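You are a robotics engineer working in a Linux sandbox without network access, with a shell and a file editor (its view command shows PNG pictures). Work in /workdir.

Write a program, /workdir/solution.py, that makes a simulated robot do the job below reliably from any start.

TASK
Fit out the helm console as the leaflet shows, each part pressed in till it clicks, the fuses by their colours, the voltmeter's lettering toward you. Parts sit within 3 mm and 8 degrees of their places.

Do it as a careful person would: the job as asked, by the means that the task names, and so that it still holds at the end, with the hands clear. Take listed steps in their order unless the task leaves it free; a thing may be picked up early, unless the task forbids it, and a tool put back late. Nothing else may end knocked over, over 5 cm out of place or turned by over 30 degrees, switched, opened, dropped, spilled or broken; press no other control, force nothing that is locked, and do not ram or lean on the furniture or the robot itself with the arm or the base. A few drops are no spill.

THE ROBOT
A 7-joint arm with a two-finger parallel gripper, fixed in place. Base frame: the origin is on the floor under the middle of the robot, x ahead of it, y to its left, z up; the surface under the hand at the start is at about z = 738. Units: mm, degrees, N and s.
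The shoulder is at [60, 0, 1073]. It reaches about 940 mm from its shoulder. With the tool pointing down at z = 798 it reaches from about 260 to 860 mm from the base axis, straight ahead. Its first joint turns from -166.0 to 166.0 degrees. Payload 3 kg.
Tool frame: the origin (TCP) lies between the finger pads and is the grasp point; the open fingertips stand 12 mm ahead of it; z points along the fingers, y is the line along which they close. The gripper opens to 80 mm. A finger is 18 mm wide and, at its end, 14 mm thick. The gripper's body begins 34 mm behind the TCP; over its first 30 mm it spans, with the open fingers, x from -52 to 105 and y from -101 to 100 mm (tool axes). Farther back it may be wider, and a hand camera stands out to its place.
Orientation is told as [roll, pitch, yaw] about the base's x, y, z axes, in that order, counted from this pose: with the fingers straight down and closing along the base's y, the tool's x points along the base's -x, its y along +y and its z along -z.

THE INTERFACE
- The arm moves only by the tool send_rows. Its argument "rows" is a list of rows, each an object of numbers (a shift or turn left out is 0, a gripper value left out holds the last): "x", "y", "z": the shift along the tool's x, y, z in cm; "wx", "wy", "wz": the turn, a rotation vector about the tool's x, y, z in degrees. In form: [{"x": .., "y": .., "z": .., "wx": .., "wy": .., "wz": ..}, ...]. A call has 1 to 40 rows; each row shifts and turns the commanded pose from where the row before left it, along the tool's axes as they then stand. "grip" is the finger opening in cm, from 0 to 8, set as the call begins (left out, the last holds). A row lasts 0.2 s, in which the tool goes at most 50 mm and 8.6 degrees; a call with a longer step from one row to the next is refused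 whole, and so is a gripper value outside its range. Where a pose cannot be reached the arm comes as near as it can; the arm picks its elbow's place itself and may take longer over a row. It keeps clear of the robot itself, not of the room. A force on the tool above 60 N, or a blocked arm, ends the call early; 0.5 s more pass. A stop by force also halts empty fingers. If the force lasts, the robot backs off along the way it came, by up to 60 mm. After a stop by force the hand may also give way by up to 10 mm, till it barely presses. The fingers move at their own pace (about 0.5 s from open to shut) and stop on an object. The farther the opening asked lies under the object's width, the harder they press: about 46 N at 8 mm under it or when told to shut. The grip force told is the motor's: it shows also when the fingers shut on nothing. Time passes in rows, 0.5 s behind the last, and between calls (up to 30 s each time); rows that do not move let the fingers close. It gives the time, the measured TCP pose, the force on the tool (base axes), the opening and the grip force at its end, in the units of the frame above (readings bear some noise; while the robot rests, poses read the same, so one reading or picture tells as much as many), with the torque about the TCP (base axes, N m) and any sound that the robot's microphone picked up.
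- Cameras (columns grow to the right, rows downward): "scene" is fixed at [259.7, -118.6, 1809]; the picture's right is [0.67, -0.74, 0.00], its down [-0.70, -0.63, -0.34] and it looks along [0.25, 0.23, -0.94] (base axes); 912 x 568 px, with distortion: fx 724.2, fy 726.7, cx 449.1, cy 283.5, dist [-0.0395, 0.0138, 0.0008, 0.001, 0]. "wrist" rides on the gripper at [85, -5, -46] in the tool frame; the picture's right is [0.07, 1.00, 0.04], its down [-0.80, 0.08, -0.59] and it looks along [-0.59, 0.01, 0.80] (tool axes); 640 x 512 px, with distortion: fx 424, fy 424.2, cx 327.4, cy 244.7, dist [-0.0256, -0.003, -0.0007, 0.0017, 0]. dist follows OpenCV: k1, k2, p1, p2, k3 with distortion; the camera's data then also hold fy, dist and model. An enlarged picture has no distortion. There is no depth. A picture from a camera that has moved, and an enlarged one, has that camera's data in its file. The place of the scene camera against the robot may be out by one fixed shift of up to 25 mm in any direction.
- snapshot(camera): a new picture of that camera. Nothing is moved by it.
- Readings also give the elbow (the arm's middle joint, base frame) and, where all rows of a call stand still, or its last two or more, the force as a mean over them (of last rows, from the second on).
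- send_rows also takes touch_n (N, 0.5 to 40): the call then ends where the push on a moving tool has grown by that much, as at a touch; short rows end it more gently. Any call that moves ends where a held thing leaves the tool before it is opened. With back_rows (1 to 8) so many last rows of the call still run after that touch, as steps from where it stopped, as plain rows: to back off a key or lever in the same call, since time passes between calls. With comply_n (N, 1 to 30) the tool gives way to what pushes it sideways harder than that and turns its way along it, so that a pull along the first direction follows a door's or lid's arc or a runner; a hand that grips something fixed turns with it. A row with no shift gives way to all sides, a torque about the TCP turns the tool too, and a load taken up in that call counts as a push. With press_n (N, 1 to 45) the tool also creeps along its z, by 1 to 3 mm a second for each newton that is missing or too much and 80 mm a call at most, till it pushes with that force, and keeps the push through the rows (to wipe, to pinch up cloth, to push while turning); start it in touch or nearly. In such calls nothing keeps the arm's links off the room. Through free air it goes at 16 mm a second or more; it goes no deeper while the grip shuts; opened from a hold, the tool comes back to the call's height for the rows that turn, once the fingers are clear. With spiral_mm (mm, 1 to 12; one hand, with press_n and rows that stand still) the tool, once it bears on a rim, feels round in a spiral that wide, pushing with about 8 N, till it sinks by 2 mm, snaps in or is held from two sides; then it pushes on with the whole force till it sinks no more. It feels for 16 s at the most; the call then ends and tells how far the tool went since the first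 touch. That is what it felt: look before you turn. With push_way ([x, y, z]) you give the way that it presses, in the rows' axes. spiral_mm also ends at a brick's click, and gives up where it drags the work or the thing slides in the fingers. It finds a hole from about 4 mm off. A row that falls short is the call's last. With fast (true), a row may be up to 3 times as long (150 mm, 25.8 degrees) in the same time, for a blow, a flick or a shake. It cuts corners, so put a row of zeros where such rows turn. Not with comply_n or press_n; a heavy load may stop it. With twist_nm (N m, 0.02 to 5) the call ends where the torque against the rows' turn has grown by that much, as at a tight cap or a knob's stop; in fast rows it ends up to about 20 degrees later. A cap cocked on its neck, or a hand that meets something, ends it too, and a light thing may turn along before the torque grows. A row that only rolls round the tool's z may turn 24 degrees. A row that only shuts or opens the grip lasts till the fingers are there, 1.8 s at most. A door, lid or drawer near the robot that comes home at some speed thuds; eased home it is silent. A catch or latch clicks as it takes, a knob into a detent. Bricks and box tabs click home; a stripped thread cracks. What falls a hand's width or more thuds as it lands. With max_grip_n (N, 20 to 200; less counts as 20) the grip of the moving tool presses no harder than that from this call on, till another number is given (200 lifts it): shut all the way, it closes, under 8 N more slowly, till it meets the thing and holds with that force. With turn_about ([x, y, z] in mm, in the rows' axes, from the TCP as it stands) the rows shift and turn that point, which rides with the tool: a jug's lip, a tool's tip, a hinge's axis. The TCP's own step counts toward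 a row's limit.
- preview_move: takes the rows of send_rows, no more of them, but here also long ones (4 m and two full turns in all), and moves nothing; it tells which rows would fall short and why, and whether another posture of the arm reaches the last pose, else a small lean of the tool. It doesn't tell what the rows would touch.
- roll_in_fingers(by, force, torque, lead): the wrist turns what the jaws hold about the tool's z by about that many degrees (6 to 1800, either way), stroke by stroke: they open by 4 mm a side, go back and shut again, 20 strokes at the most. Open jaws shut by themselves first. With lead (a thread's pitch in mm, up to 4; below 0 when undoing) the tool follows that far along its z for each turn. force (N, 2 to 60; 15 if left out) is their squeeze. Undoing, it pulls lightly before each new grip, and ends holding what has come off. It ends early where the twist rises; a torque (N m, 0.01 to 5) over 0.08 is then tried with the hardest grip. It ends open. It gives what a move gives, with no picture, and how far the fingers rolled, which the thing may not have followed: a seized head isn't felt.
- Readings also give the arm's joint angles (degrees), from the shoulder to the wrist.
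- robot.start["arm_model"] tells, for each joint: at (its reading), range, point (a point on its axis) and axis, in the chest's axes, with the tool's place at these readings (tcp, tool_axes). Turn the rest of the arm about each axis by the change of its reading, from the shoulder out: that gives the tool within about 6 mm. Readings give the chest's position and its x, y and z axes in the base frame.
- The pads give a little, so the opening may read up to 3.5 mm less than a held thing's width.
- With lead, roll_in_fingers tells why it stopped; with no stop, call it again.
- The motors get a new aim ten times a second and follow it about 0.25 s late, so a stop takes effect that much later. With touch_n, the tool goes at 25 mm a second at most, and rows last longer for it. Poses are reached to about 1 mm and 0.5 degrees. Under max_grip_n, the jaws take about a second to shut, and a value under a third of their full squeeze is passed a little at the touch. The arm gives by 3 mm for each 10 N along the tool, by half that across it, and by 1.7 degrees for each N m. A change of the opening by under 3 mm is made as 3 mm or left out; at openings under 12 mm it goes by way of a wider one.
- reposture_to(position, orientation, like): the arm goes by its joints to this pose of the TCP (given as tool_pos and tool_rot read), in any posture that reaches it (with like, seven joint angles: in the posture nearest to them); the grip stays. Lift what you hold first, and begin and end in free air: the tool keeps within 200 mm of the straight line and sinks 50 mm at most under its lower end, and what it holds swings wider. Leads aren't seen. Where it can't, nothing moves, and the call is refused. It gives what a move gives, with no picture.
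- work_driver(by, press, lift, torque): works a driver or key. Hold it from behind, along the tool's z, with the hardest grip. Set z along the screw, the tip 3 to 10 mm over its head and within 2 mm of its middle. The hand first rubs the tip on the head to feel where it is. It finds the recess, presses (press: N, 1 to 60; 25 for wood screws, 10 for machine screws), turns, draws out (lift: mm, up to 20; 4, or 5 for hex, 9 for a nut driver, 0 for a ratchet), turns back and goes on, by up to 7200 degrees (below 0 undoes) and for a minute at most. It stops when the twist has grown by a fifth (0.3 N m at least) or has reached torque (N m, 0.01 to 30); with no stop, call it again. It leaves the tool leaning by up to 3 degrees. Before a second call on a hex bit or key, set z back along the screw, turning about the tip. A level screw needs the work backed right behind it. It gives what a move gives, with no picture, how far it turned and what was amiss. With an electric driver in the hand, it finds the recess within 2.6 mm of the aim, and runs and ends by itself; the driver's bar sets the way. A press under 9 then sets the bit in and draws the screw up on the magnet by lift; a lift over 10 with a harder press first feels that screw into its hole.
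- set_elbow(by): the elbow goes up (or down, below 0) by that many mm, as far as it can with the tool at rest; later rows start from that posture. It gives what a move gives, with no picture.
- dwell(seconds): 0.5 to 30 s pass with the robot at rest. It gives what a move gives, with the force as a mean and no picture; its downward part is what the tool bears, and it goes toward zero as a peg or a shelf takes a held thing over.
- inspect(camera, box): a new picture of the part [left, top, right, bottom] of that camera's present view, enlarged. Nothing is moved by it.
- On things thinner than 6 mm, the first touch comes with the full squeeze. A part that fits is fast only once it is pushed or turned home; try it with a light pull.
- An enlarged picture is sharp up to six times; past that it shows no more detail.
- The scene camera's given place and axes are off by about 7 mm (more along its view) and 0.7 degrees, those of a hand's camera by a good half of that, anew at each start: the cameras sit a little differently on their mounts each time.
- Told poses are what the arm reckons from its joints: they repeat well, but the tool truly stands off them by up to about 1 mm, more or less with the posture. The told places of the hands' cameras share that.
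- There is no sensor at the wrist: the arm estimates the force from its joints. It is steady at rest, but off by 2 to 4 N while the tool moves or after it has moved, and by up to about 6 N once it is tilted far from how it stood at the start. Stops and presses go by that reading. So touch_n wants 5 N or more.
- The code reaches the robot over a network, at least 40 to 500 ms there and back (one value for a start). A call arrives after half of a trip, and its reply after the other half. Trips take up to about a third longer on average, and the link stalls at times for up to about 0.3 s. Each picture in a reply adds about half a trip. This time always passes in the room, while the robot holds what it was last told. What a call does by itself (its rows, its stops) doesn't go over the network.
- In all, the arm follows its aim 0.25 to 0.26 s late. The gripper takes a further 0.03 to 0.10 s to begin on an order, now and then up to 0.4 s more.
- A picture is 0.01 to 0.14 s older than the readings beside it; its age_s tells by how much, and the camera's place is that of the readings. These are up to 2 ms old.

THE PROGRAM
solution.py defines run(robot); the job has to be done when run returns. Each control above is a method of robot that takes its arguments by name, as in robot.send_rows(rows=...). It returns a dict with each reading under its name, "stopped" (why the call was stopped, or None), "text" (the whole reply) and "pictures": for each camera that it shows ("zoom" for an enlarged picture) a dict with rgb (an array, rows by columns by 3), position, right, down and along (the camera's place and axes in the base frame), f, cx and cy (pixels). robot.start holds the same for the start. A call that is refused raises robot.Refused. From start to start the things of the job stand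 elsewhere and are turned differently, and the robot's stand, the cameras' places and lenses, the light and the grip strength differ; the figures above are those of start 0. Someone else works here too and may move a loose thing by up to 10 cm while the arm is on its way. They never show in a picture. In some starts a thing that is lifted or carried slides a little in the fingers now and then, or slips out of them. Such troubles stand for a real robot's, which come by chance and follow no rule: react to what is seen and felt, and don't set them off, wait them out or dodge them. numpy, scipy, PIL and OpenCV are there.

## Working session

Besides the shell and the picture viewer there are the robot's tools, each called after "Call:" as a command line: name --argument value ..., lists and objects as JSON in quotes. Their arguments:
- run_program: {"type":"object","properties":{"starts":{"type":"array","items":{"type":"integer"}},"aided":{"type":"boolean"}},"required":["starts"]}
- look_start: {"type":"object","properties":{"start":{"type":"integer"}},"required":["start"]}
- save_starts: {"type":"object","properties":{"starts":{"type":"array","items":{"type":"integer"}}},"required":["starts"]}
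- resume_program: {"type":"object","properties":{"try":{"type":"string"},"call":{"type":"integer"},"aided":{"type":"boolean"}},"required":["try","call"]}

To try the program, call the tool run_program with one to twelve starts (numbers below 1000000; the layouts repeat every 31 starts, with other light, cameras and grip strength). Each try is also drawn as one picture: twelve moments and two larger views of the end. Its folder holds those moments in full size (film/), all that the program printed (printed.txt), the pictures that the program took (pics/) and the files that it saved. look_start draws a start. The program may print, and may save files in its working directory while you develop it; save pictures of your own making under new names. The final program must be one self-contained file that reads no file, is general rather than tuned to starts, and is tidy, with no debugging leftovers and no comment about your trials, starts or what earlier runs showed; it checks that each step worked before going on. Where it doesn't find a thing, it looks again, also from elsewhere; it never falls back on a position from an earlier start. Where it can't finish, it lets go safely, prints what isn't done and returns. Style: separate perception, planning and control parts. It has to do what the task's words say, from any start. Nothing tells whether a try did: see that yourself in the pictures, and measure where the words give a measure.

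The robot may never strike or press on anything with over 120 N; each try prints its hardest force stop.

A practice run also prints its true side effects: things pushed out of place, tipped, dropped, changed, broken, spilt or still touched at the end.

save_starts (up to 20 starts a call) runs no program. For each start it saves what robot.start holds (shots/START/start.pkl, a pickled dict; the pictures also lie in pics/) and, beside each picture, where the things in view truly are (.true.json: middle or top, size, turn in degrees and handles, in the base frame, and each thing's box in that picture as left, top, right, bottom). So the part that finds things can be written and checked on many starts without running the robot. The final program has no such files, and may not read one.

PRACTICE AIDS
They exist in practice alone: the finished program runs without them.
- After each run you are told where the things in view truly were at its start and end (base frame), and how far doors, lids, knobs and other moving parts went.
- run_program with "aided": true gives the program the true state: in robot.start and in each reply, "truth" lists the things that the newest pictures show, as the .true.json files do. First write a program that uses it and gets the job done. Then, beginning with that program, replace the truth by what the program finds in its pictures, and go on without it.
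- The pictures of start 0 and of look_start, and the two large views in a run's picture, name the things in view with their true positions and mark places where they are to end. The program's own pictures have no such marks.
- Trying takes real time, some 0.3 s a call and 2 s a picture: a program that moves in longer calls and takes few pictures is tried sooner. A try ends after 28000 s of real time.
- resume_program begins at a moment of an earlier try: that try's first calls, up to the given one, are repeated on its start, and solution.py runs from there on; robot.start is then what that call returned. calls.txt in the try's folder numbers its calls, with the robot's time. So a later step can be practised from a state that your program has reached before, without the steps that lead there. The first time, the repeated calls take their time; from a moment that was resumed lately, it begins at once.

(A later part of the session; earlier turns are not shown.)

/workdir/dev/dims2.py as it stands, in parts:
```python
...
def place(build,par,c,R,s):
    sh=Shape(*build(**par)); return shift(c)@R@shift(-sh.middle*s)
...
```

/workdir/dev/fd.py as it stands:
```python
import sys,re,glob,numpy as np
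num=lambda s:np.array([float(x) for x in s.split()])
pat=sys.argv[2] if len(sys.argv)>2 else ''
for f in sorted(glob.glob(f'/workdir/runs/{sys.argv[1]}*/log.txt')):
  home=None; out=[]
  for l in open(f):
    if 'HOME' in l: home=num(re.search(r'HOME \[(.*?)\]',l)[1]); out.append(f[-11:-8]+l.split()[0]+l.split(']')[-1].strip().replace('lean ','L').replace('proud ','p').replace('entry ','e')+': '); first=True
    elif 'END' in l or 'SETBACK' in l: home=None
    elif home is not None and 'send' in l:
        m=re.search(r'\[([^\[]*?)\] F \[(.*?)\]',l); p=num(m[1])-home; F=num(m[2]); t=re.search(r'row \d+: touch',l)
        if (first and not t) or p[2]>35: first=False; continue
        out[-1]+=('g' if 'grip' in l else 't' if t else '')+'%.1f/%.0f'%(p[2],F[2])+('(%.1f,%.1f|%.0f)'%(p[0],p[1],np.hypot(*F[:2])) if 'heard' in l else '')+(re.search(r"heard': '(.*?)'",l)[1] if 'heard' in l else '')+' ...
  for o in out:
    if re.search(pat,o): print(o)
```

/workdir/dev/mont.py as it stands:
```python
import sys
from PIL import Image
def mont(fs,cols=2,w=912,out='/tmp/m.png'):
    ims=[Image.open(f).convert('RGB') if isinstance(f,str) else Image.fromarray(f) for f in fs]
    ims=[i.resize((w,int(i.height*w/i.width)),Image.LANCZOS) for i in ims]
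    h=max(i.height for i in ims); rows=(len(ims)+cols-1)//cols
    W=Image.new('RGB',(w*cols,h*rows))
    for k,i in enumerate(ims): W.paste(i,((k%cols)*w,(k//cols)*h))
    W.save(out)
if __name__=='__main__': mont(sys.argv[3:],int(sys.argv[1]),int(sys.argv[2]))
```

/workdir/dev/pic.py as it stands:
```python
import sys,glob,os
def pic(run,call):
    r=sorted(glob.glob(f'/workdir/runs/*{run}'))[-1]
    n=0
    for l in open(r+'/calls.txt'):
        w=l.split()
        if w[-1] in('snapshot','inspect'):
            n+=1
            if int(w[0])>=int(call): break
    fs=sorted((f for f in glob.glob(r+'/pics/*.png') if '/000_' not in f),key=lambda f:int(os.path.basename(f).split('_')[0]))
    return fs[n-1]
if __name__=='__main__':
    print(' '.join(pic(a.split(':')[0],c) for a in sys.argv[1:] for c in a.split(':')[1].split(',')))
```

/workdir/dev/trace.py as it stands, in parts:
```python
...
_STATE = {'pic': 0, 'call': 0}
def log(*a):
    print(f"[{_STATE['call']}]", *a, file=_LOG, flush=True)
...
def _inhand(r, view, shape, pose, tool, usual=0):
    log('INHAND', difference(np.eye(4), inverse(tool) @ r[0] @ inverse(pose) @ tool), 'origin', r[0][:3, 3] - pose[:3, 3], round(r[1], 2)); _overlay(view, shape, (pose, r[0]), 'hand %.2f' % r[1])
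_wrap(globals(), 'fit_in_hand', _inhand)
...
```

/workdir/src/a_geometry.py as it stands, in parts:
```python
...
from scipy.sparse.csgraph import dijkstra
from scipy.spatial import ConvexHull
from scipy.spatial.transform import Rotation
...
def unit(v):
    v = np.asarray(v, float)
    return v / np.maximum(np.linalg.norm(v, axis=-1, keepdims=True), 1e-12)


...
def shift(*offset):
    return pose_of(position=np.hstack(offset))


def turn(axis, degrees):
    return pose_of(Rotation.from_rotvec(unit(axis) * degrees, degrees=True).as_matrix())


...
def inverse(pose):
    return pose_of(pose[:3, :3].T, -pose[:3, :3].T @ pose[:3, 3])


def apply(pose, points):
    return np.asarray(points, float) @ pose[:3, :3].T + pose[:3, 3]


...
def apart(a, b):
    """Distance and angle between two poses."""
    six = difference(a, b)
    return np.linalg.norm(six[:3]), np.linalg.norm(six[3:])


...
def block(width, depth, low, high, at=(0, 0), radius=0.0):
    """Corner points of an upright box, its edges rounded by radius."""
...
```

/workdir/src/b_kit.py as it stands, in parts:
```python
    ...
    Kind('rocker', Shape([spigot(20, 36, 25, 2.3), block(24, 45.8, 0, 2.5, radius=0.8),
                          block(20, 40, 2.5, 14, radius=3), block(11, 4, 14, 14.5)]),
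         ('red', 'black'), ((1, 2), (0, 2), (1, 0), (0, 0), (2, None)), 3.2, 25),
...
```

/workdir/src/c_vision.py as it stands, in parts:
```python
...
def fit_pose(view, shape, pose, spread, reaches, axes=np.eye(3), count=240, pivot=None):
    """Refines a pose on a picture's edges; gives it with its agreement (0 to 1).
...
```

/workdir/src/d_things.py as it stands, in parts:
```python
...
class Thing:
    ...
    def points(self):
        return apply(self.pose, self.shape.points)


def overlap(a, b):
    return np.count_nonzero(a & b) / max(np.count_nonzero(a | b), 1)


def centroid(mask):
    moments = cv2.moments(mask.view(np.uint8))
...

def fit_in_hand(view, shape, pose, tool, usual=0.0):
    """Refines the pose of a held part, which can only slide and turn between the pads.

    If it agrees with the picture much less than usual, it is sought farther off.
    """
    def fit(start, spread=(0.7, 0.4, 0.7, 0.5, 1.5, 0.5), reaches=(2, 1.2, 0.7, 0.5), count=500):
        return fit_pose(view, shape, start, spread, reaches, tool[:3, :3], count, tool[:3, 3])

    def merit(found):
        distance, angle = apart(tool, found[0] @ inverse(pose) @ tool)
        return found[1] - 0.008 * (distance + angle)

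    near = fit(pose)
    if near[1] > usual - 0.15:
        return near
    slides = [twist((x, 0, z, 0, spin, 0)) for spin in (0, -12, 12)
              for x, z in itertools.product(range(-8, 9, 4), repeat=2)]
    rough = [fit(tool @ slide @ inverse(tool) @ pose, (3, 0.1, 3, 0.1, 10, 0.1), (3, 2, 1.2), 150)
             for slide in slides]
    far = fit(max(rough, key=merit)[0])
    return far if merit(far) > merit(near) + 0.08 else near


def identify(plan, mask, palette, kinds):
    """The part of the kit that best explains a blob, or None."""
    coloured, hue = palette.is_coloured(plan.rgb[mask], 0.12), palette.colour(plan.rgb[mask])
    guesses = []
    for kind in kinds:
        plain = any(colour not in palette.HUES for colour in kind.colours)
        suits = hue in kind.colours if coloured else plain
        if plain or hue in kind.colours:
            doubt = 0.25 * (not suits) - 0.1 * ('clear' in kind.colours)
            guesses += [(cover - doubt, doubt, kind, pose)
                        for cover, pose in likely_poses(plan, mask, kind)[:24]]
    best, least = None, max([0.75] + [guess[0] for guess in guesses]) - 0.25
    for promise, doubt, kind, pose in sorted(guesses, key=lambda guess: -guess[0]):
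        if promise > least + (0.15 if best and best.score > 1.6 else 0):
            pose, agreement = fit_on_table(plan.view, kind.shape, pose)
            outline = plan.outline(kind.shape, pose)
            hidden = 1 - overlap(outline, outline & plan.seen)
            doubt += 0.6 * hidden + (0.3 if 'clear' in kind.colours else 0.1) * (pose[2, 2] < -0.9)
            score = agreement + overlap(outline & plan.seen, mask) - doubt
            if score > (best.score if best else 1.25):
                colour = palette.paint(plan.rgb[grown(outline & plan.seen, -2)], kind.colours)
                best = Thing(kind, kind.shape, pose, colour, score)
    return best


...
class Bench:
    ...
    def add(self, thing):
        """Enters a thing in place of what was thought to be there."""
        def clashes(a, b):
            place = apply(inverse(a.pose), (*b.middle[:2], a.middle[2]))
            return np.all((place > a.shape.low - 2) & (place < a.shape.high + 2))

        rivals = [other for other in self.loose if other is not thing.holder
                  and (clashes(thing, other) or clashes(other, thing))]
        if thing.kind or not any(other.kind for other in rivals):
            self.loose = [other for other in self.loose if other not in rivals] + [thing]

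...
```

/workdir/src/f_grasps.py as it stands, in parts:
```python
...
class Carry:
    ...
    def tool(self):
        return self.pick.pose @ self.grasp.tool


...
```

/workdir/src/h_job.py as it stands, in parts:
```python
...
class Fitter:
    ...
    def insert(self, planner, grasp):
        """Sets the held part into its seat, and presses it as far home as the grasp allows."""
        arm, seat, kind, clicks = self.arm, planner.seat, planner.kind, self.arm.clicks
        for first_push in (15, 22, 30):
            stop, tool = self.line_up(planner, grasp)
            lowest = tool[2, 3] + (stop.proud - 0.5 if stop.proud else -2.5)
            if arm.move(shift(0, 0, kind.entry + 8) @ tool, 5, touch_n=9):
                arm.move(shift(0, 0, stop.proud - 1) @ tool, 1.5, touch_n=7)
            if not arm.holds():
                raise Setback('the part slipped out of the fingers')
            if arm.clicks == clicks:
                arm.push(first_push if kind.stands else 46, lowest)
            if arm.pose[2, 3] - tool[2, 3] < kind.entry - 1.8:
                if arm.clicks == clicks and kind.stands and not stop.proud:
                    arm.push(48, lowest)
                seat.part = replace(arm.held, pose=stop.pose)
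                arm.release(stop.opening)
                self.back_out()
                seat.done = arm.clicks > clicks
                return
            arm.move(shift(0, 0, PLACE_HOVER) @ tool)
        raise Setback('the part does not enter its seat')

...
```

View /tmp/m.png

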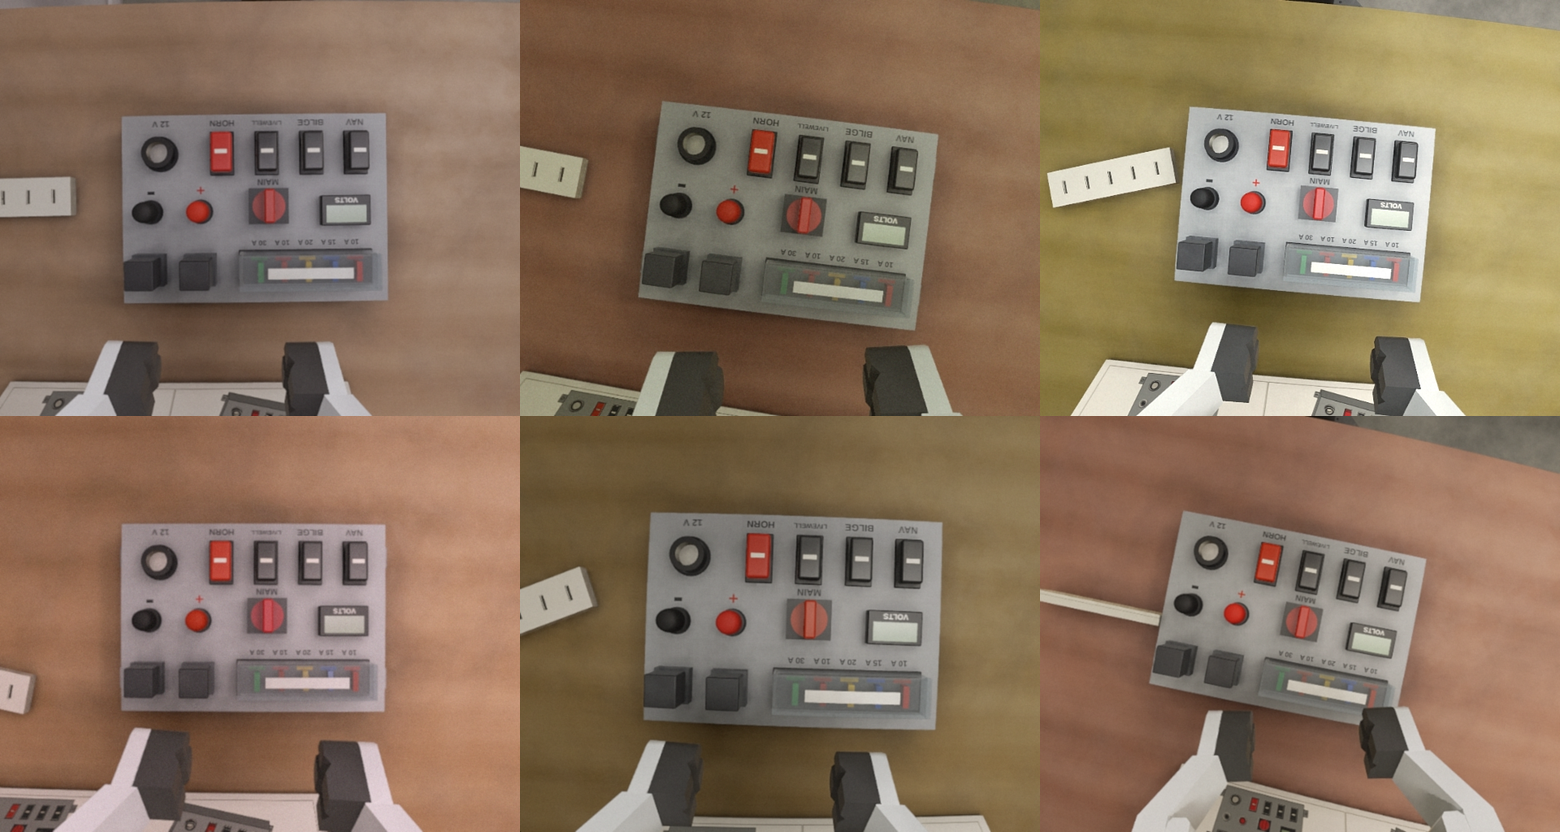

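```bash
cd /workdir; python3 dev/fd.py 025_start162 fuse; python3 dev/fd.py 025_start161 rocker; python3 dev/fd.py 025_start159 switch;  dev/lg 025_start161 738 752 | cut -c1-130; dev/lg 025_start159 570 583 | grep -v "repo\|send" | cut -c1-130
```

```text
162[109]green fuse L37 p2.9 e6.5: 4.8/5 4.1/13 3.9/21 3.6/29 1.1/30(-0.4,0.2|15)snap 1.0/9 g1.1/-0 
162[155]red fuse L37 p2.5 e6.5: t4.2/1 4.2/4 4.1/7 3.9/9 3.5/9 3.0/13 2.5/14 1.7/14 2.4/5 g2.8/2 
162[167]red fuse press: 4.7/0 g5.0/0 g5.0/0 t5.0/1 5.0/5 4.9/8 4.9/12 4.9/15 2.6/15(-0.5,0.2|3)snap 2.6/-0 g3.1/-2 
162[219]yellow fuse L37 p2.9 e6.5: 5.5/8 4.3/15 2.7/14 2.6/27 2.7/26 2.7/26 2.6/35 2.4/2 3.4/6 g3.6/-0 
162[231]yellow fuse press: 5.7/0 g5.7/0 g5.7/0 t5.7/1 5.7/6 5.7/11 4.4/13 2.8/16(-0.2,0.0|4)snap 2.7/3 g2.3/-0 
162[282]blue fuse L37 p2.9 e6.5: t5.5/1 5.4/4 5.0/6 4.5/8 3.8/8 3.4/11 2.2/16(-0.9,-0.1|3)snap 2.3/0 g4.0/3 
162[330]red fuse L39 p2.5 e6.5: t4.7/1 4.6/4 4.0/8 2.6/11 2.1/15 1.1/17(-0.3,-0.1|3)snap 1.2/1 g1.2/0 
161[626]black rocker L55 p0.0 e26.9: t3.5/2 3.3/6 3.1/12 3.1/17 3.3/4 3.2/10 3.1/15 3.0/20 1.8/23(0.1,-0.2|4)snap 1.8/4 g1.8/2 
161[678]black rocker L51 p4.0 e26.9: t27.9/1 26.6/0 23.6/0 19.8/-0 15.3/-0 9.7/1 6.5/9 6.8/3 g6.8/2 
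161[689]black rocker press: 31.3/-1 t1.5/-0 1.3/5 1.3/9 0.3/12(-0.6,0.2|3)snap 0.3/-1 g0.3/-1 
161[766]black rocker L1 p0.0 e26.9: t2.9/-3 2.7/2 2.6/9 2.5/13 2.7/1 2.6/4 2.6/9 2.5/13 2.4/18 1.4/19(0.2,0.8|3)snap 1.4/1 g0.5/-1 
161[819]red rocker L51 p6.1 e26.9: t7.5/-1 7.2/3 7.0/8 6.2/11(-0.6,0.5|3)snap 6.2/-2 g6.1/-3 
159[523]red switch grip L0 p0.0 e11.3: t1.8/-0 1.6/6 1.6/11 1.5/15 1.7/3 1.5/6 1.5/10 1.5/13 1.4/17 1.4/21 1.3/24 1.3/28 1.3/32 0.4/34(0.0,-0.3|1)snap 0.5/0 g0.5/-1 
[738] send {'touch_n': 7} [293.5 560.9 749.8] F [-0.4 -1.4 -2.] gap 55.1 
[739] CONFIRM rocker True [0.6 0.3 0. 0. -0. 0.8]
[740] send {'grip': 0.0} [293.7 560.8 749.8] F [-0.3 -1.4 -2.] gap 42.5 
[741] INHAND [0.2 0.1 -0.4 -0. 0.3 0.1] origin [0.4 0.1 0.1] 0.89
[742] send [293.6 560.4 759.3] F [-1.5 -2.2 -2.4] gap 42.5 
[743] send [310.8 567. 811.6] F [-1.8 -0.3 -2.] gap 42.5 
[743] END take None
[743] BEGIN set_down
[744] repo [284.1 537.8 836.9] F [-0.6 -2.9 -4.1] gap 42.5 
[746] INHAND [3.8 0. -3. -0.1 -0.8 0.1] origin [0.2 0. 4.8] 0.9
[747] send {'touch_n': 8} [255.8 537.9 782.1] F [-1.9 -1.2 -4.4] gap 42.5 
[748] send {'touch_n': 6} [256.2 538. 777.2] F [-1.6 -1.2 -2.7] gap 42.5 @ 6: touch 
[748] ADD black rocker [-282. -78. -21.8] 1.5 [0. 0. 1.]
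[749] send {'grip': 5.51} [256.2 538. 777.2] F [-1.5 -1. -3.1] gap 55.5 
[750] send [284.6 537.3 836.] F [-0.5 -1.1 -4.3] gap 55.5 
[750] END set_down None
[750] PLAN black rocker [-282. -78. -21.8] up [0. 0. 1.] (True, 'w', 22, 'lean', 0, 0, 'cost', ([0.1, 0. , 0. , 0.1]), 'proud', 0.
[750] BEGIN take
[751] send {'grip': 3.36} [284.3 537.5 835.8] F [-0.6 -1.1 -3.8] gap 33.3 
[752] repo [253.1 538. 840.4] F [0.1 -0.6 -1.] gap 33.3 
[570] END insert None
[570] SEAT black voltmeter True
[570] PLAN red boot [-321.6 44.9 -30.3] up [0. 0. 1.] (True, 'w', 21, 'lean', 0, 0, 'cost', ([0., 0., 0., 0.]), 'proud', 0.0) 0.3 
[570] BEGIN take
[574] ADD red boot [-321.7 44.6 -30.3] 1.9 [0. -0. 1.]
[574] SETBACK the part is not as it was seen
[574] SCAN [-321.6 44.9 -30.3] ()
[576] PLAN red boot [-321.7 44.6 -30.3] up [0. -0. 1.] (True, 'w', 21, 'lean', 0, 0, 'cost', ([0., 0., 0., 0.]), 'proud', 0.0) 0.2
[576] BEGIN take
[580] ADD red boot [-321.5 44.6 -30.3] 1.9 [0. -0. 1.]
[580] SETBACK the part is not as it was seen
[580] SCAN [-321.7 44.6 -30.3] ()
[583] ADD black rocker [-364.7 -105.1 -28.8] 1.57 [1. -0. 0.1]
[583] PLAN red boot [-321.5 44.6 -30.3] up [0. -0. 1.] (True, 'w', 21, 'lean', 0, 0, 'cost', ([0., 0., 0., 0.]), 'proud', 0.0) 0.3
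[583] BEGIN take
```

```bash
cd /workdir; python3 dev/mont.py 4 440 runs/025_start161/dbg_0{741,746,81[0-2],816}* runs/025_start159/dbg_05{1[4-9],20}* $(python3 dev/pic.py 025_start159:573,574)
```

```text
(no output)
```

View /tmp/m.png

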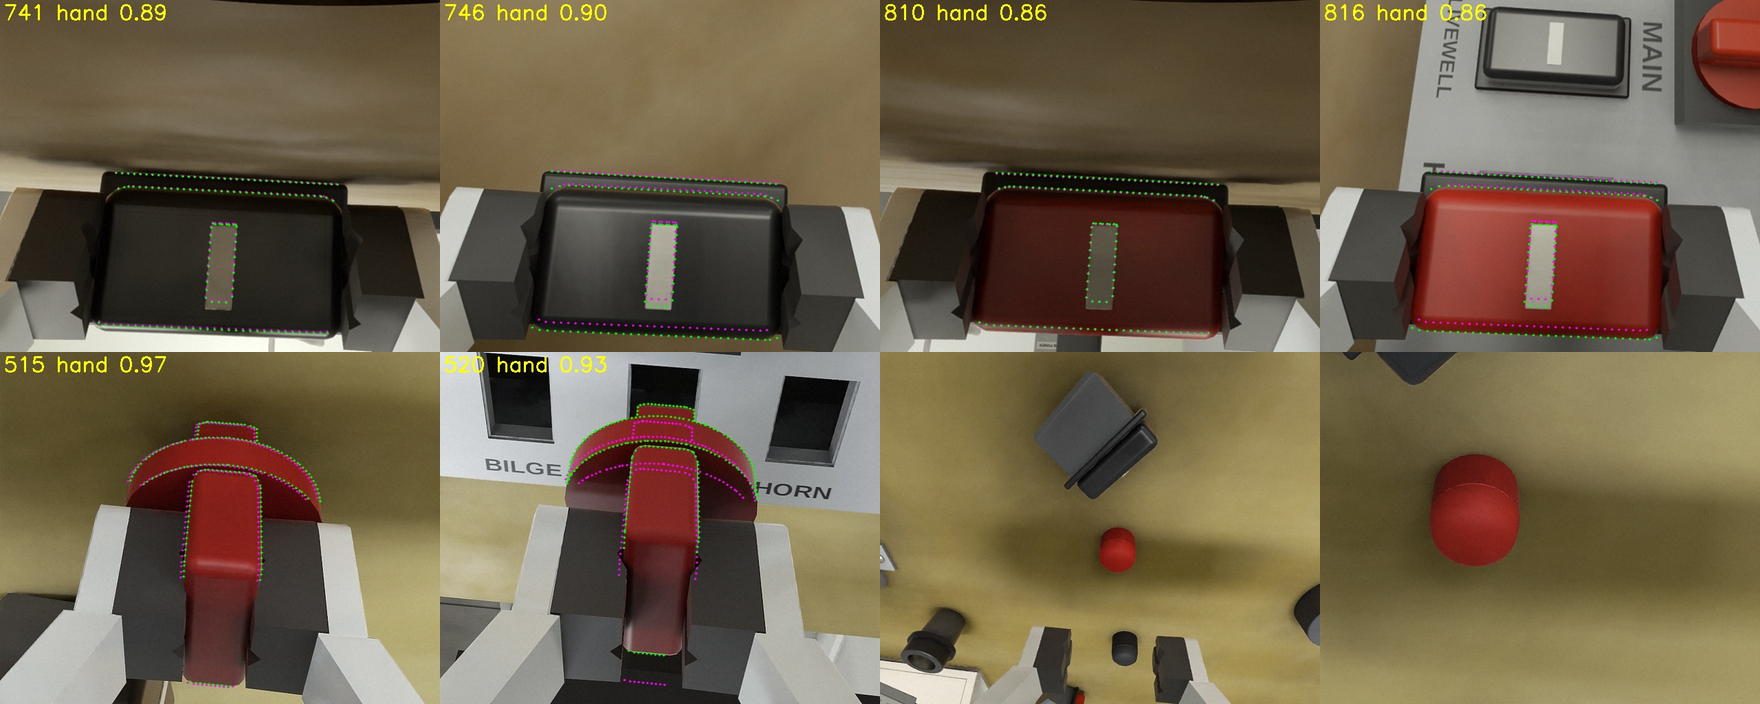

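```bash
cd /workdir && python3 - <<'E'
p='src/d_things.py'; s=open(p).read()
a=s.index("def fit_in_hand("); b=s.index("def identify(")
s=s[:a]+'''def fit_in_hand(view, shape, pose, tool, usual=0.0):
    """Refines the pose of a held part, which can only slide and turn between the pads.

    If it has moved, or agrees with the picture much less than usual, it is also sought farther
    along the fingers and lower down.
    """
    def fit(way=Z, slide=0.0, spin=0.0):
        start = tool @ shift(slide * way) @ turn(Y, spin) @ inverse(tool) @ pose
        found, agreement = fit_pose(view, shape, start, (0.2, 0.15, 0.2, 0.15, 0.6, 0.15),
                                    (2, 1.5, 1, 0.7, 0.5, 0.5), tool[:3, :3], 500, tool[:3, 3])
        drift = apart(tool, found @ inverse(start) @ tool)[0]
        return agreement - 0.01 * (slide + abs(spin)) - 0.06 * drift, drift, found, agreement

    best = _, drift, _, agreement = fit()
    if usual and (drift > 1 or agreement < usual - 0.15):
        ways = (Z, unit(-tool[2, :3] * (1, 0, 1)))
        others = itertools.starmap(fit, itertools.product(ways, range(0, 13, 2), (0, -7, 7, -14, 14)))
        best = max(best, *others, key=lambda found: found[0])
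    return best[2:]


'''+s[b:]
s=s.replace('''        if thing.kind or not any(other.kind for other in rivals):
''','''        if len(rivals) == 1 and thing.is_like(rivals[0]):
            rivals[0].score, rivals[0].sight = max(thing.score, rivals[0].score), thing.sight
        elif thing.kind or not any(other.kind for other in rivals):
''')
s=s.replace('''        return apply(self.pose, self.shape.points)

''','''        return apply(self.pose, self.shape.points)

    def is_like(self, other):
        """Whether both are the same part of the kit, lying alike in the same place."""
        return (self.kind and self.kind.holds and (self.kind, self.colour) == (other.kind, other.colour)
                and KDTree(other.points).query(self.points)[0].max() < 3)

''',1)
open(p,'w').write(s)
p='src/a_geometry.py'; s=open(p).read()
s=s.replace("import ConvexHull","import ConvexHull, KDTree"); open(p,'w').write(s)
p='src/b_kit.py'; s=open(p).read()
s=s.replace("block(11, 4, 14, 14.5)","block(12, 4, 14, 14.5)"); open(p,'w').write(s)
p='src/h_job.py'; s=open(p).read()
s=s.replace("stop.proud - 0.5 if stop.proud","stop.proud + 0.4 if stop.proud").replace("kind.stands else 46","kind.stands else 44"); open(p,'w').write(s)
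p='dev/trace.py'; s=open(p).read()
s=s.replace("    log('INHAND'","    _pickle.dump((_STATE['call'], _STATE['job'].arm.held.kind.name, pose, tool, _STATE['job'].arm.gap, usual, r), open('inhand.pk', 'ab'))\n    log('INHAND'")
open(p,'w').write(s)
E
sed -i 's/\$NF<0.55/$NF<0.3/' dev/sm; python3 dev/build.py abcdefgh dev/trace.py
```

```text
(no output)
```

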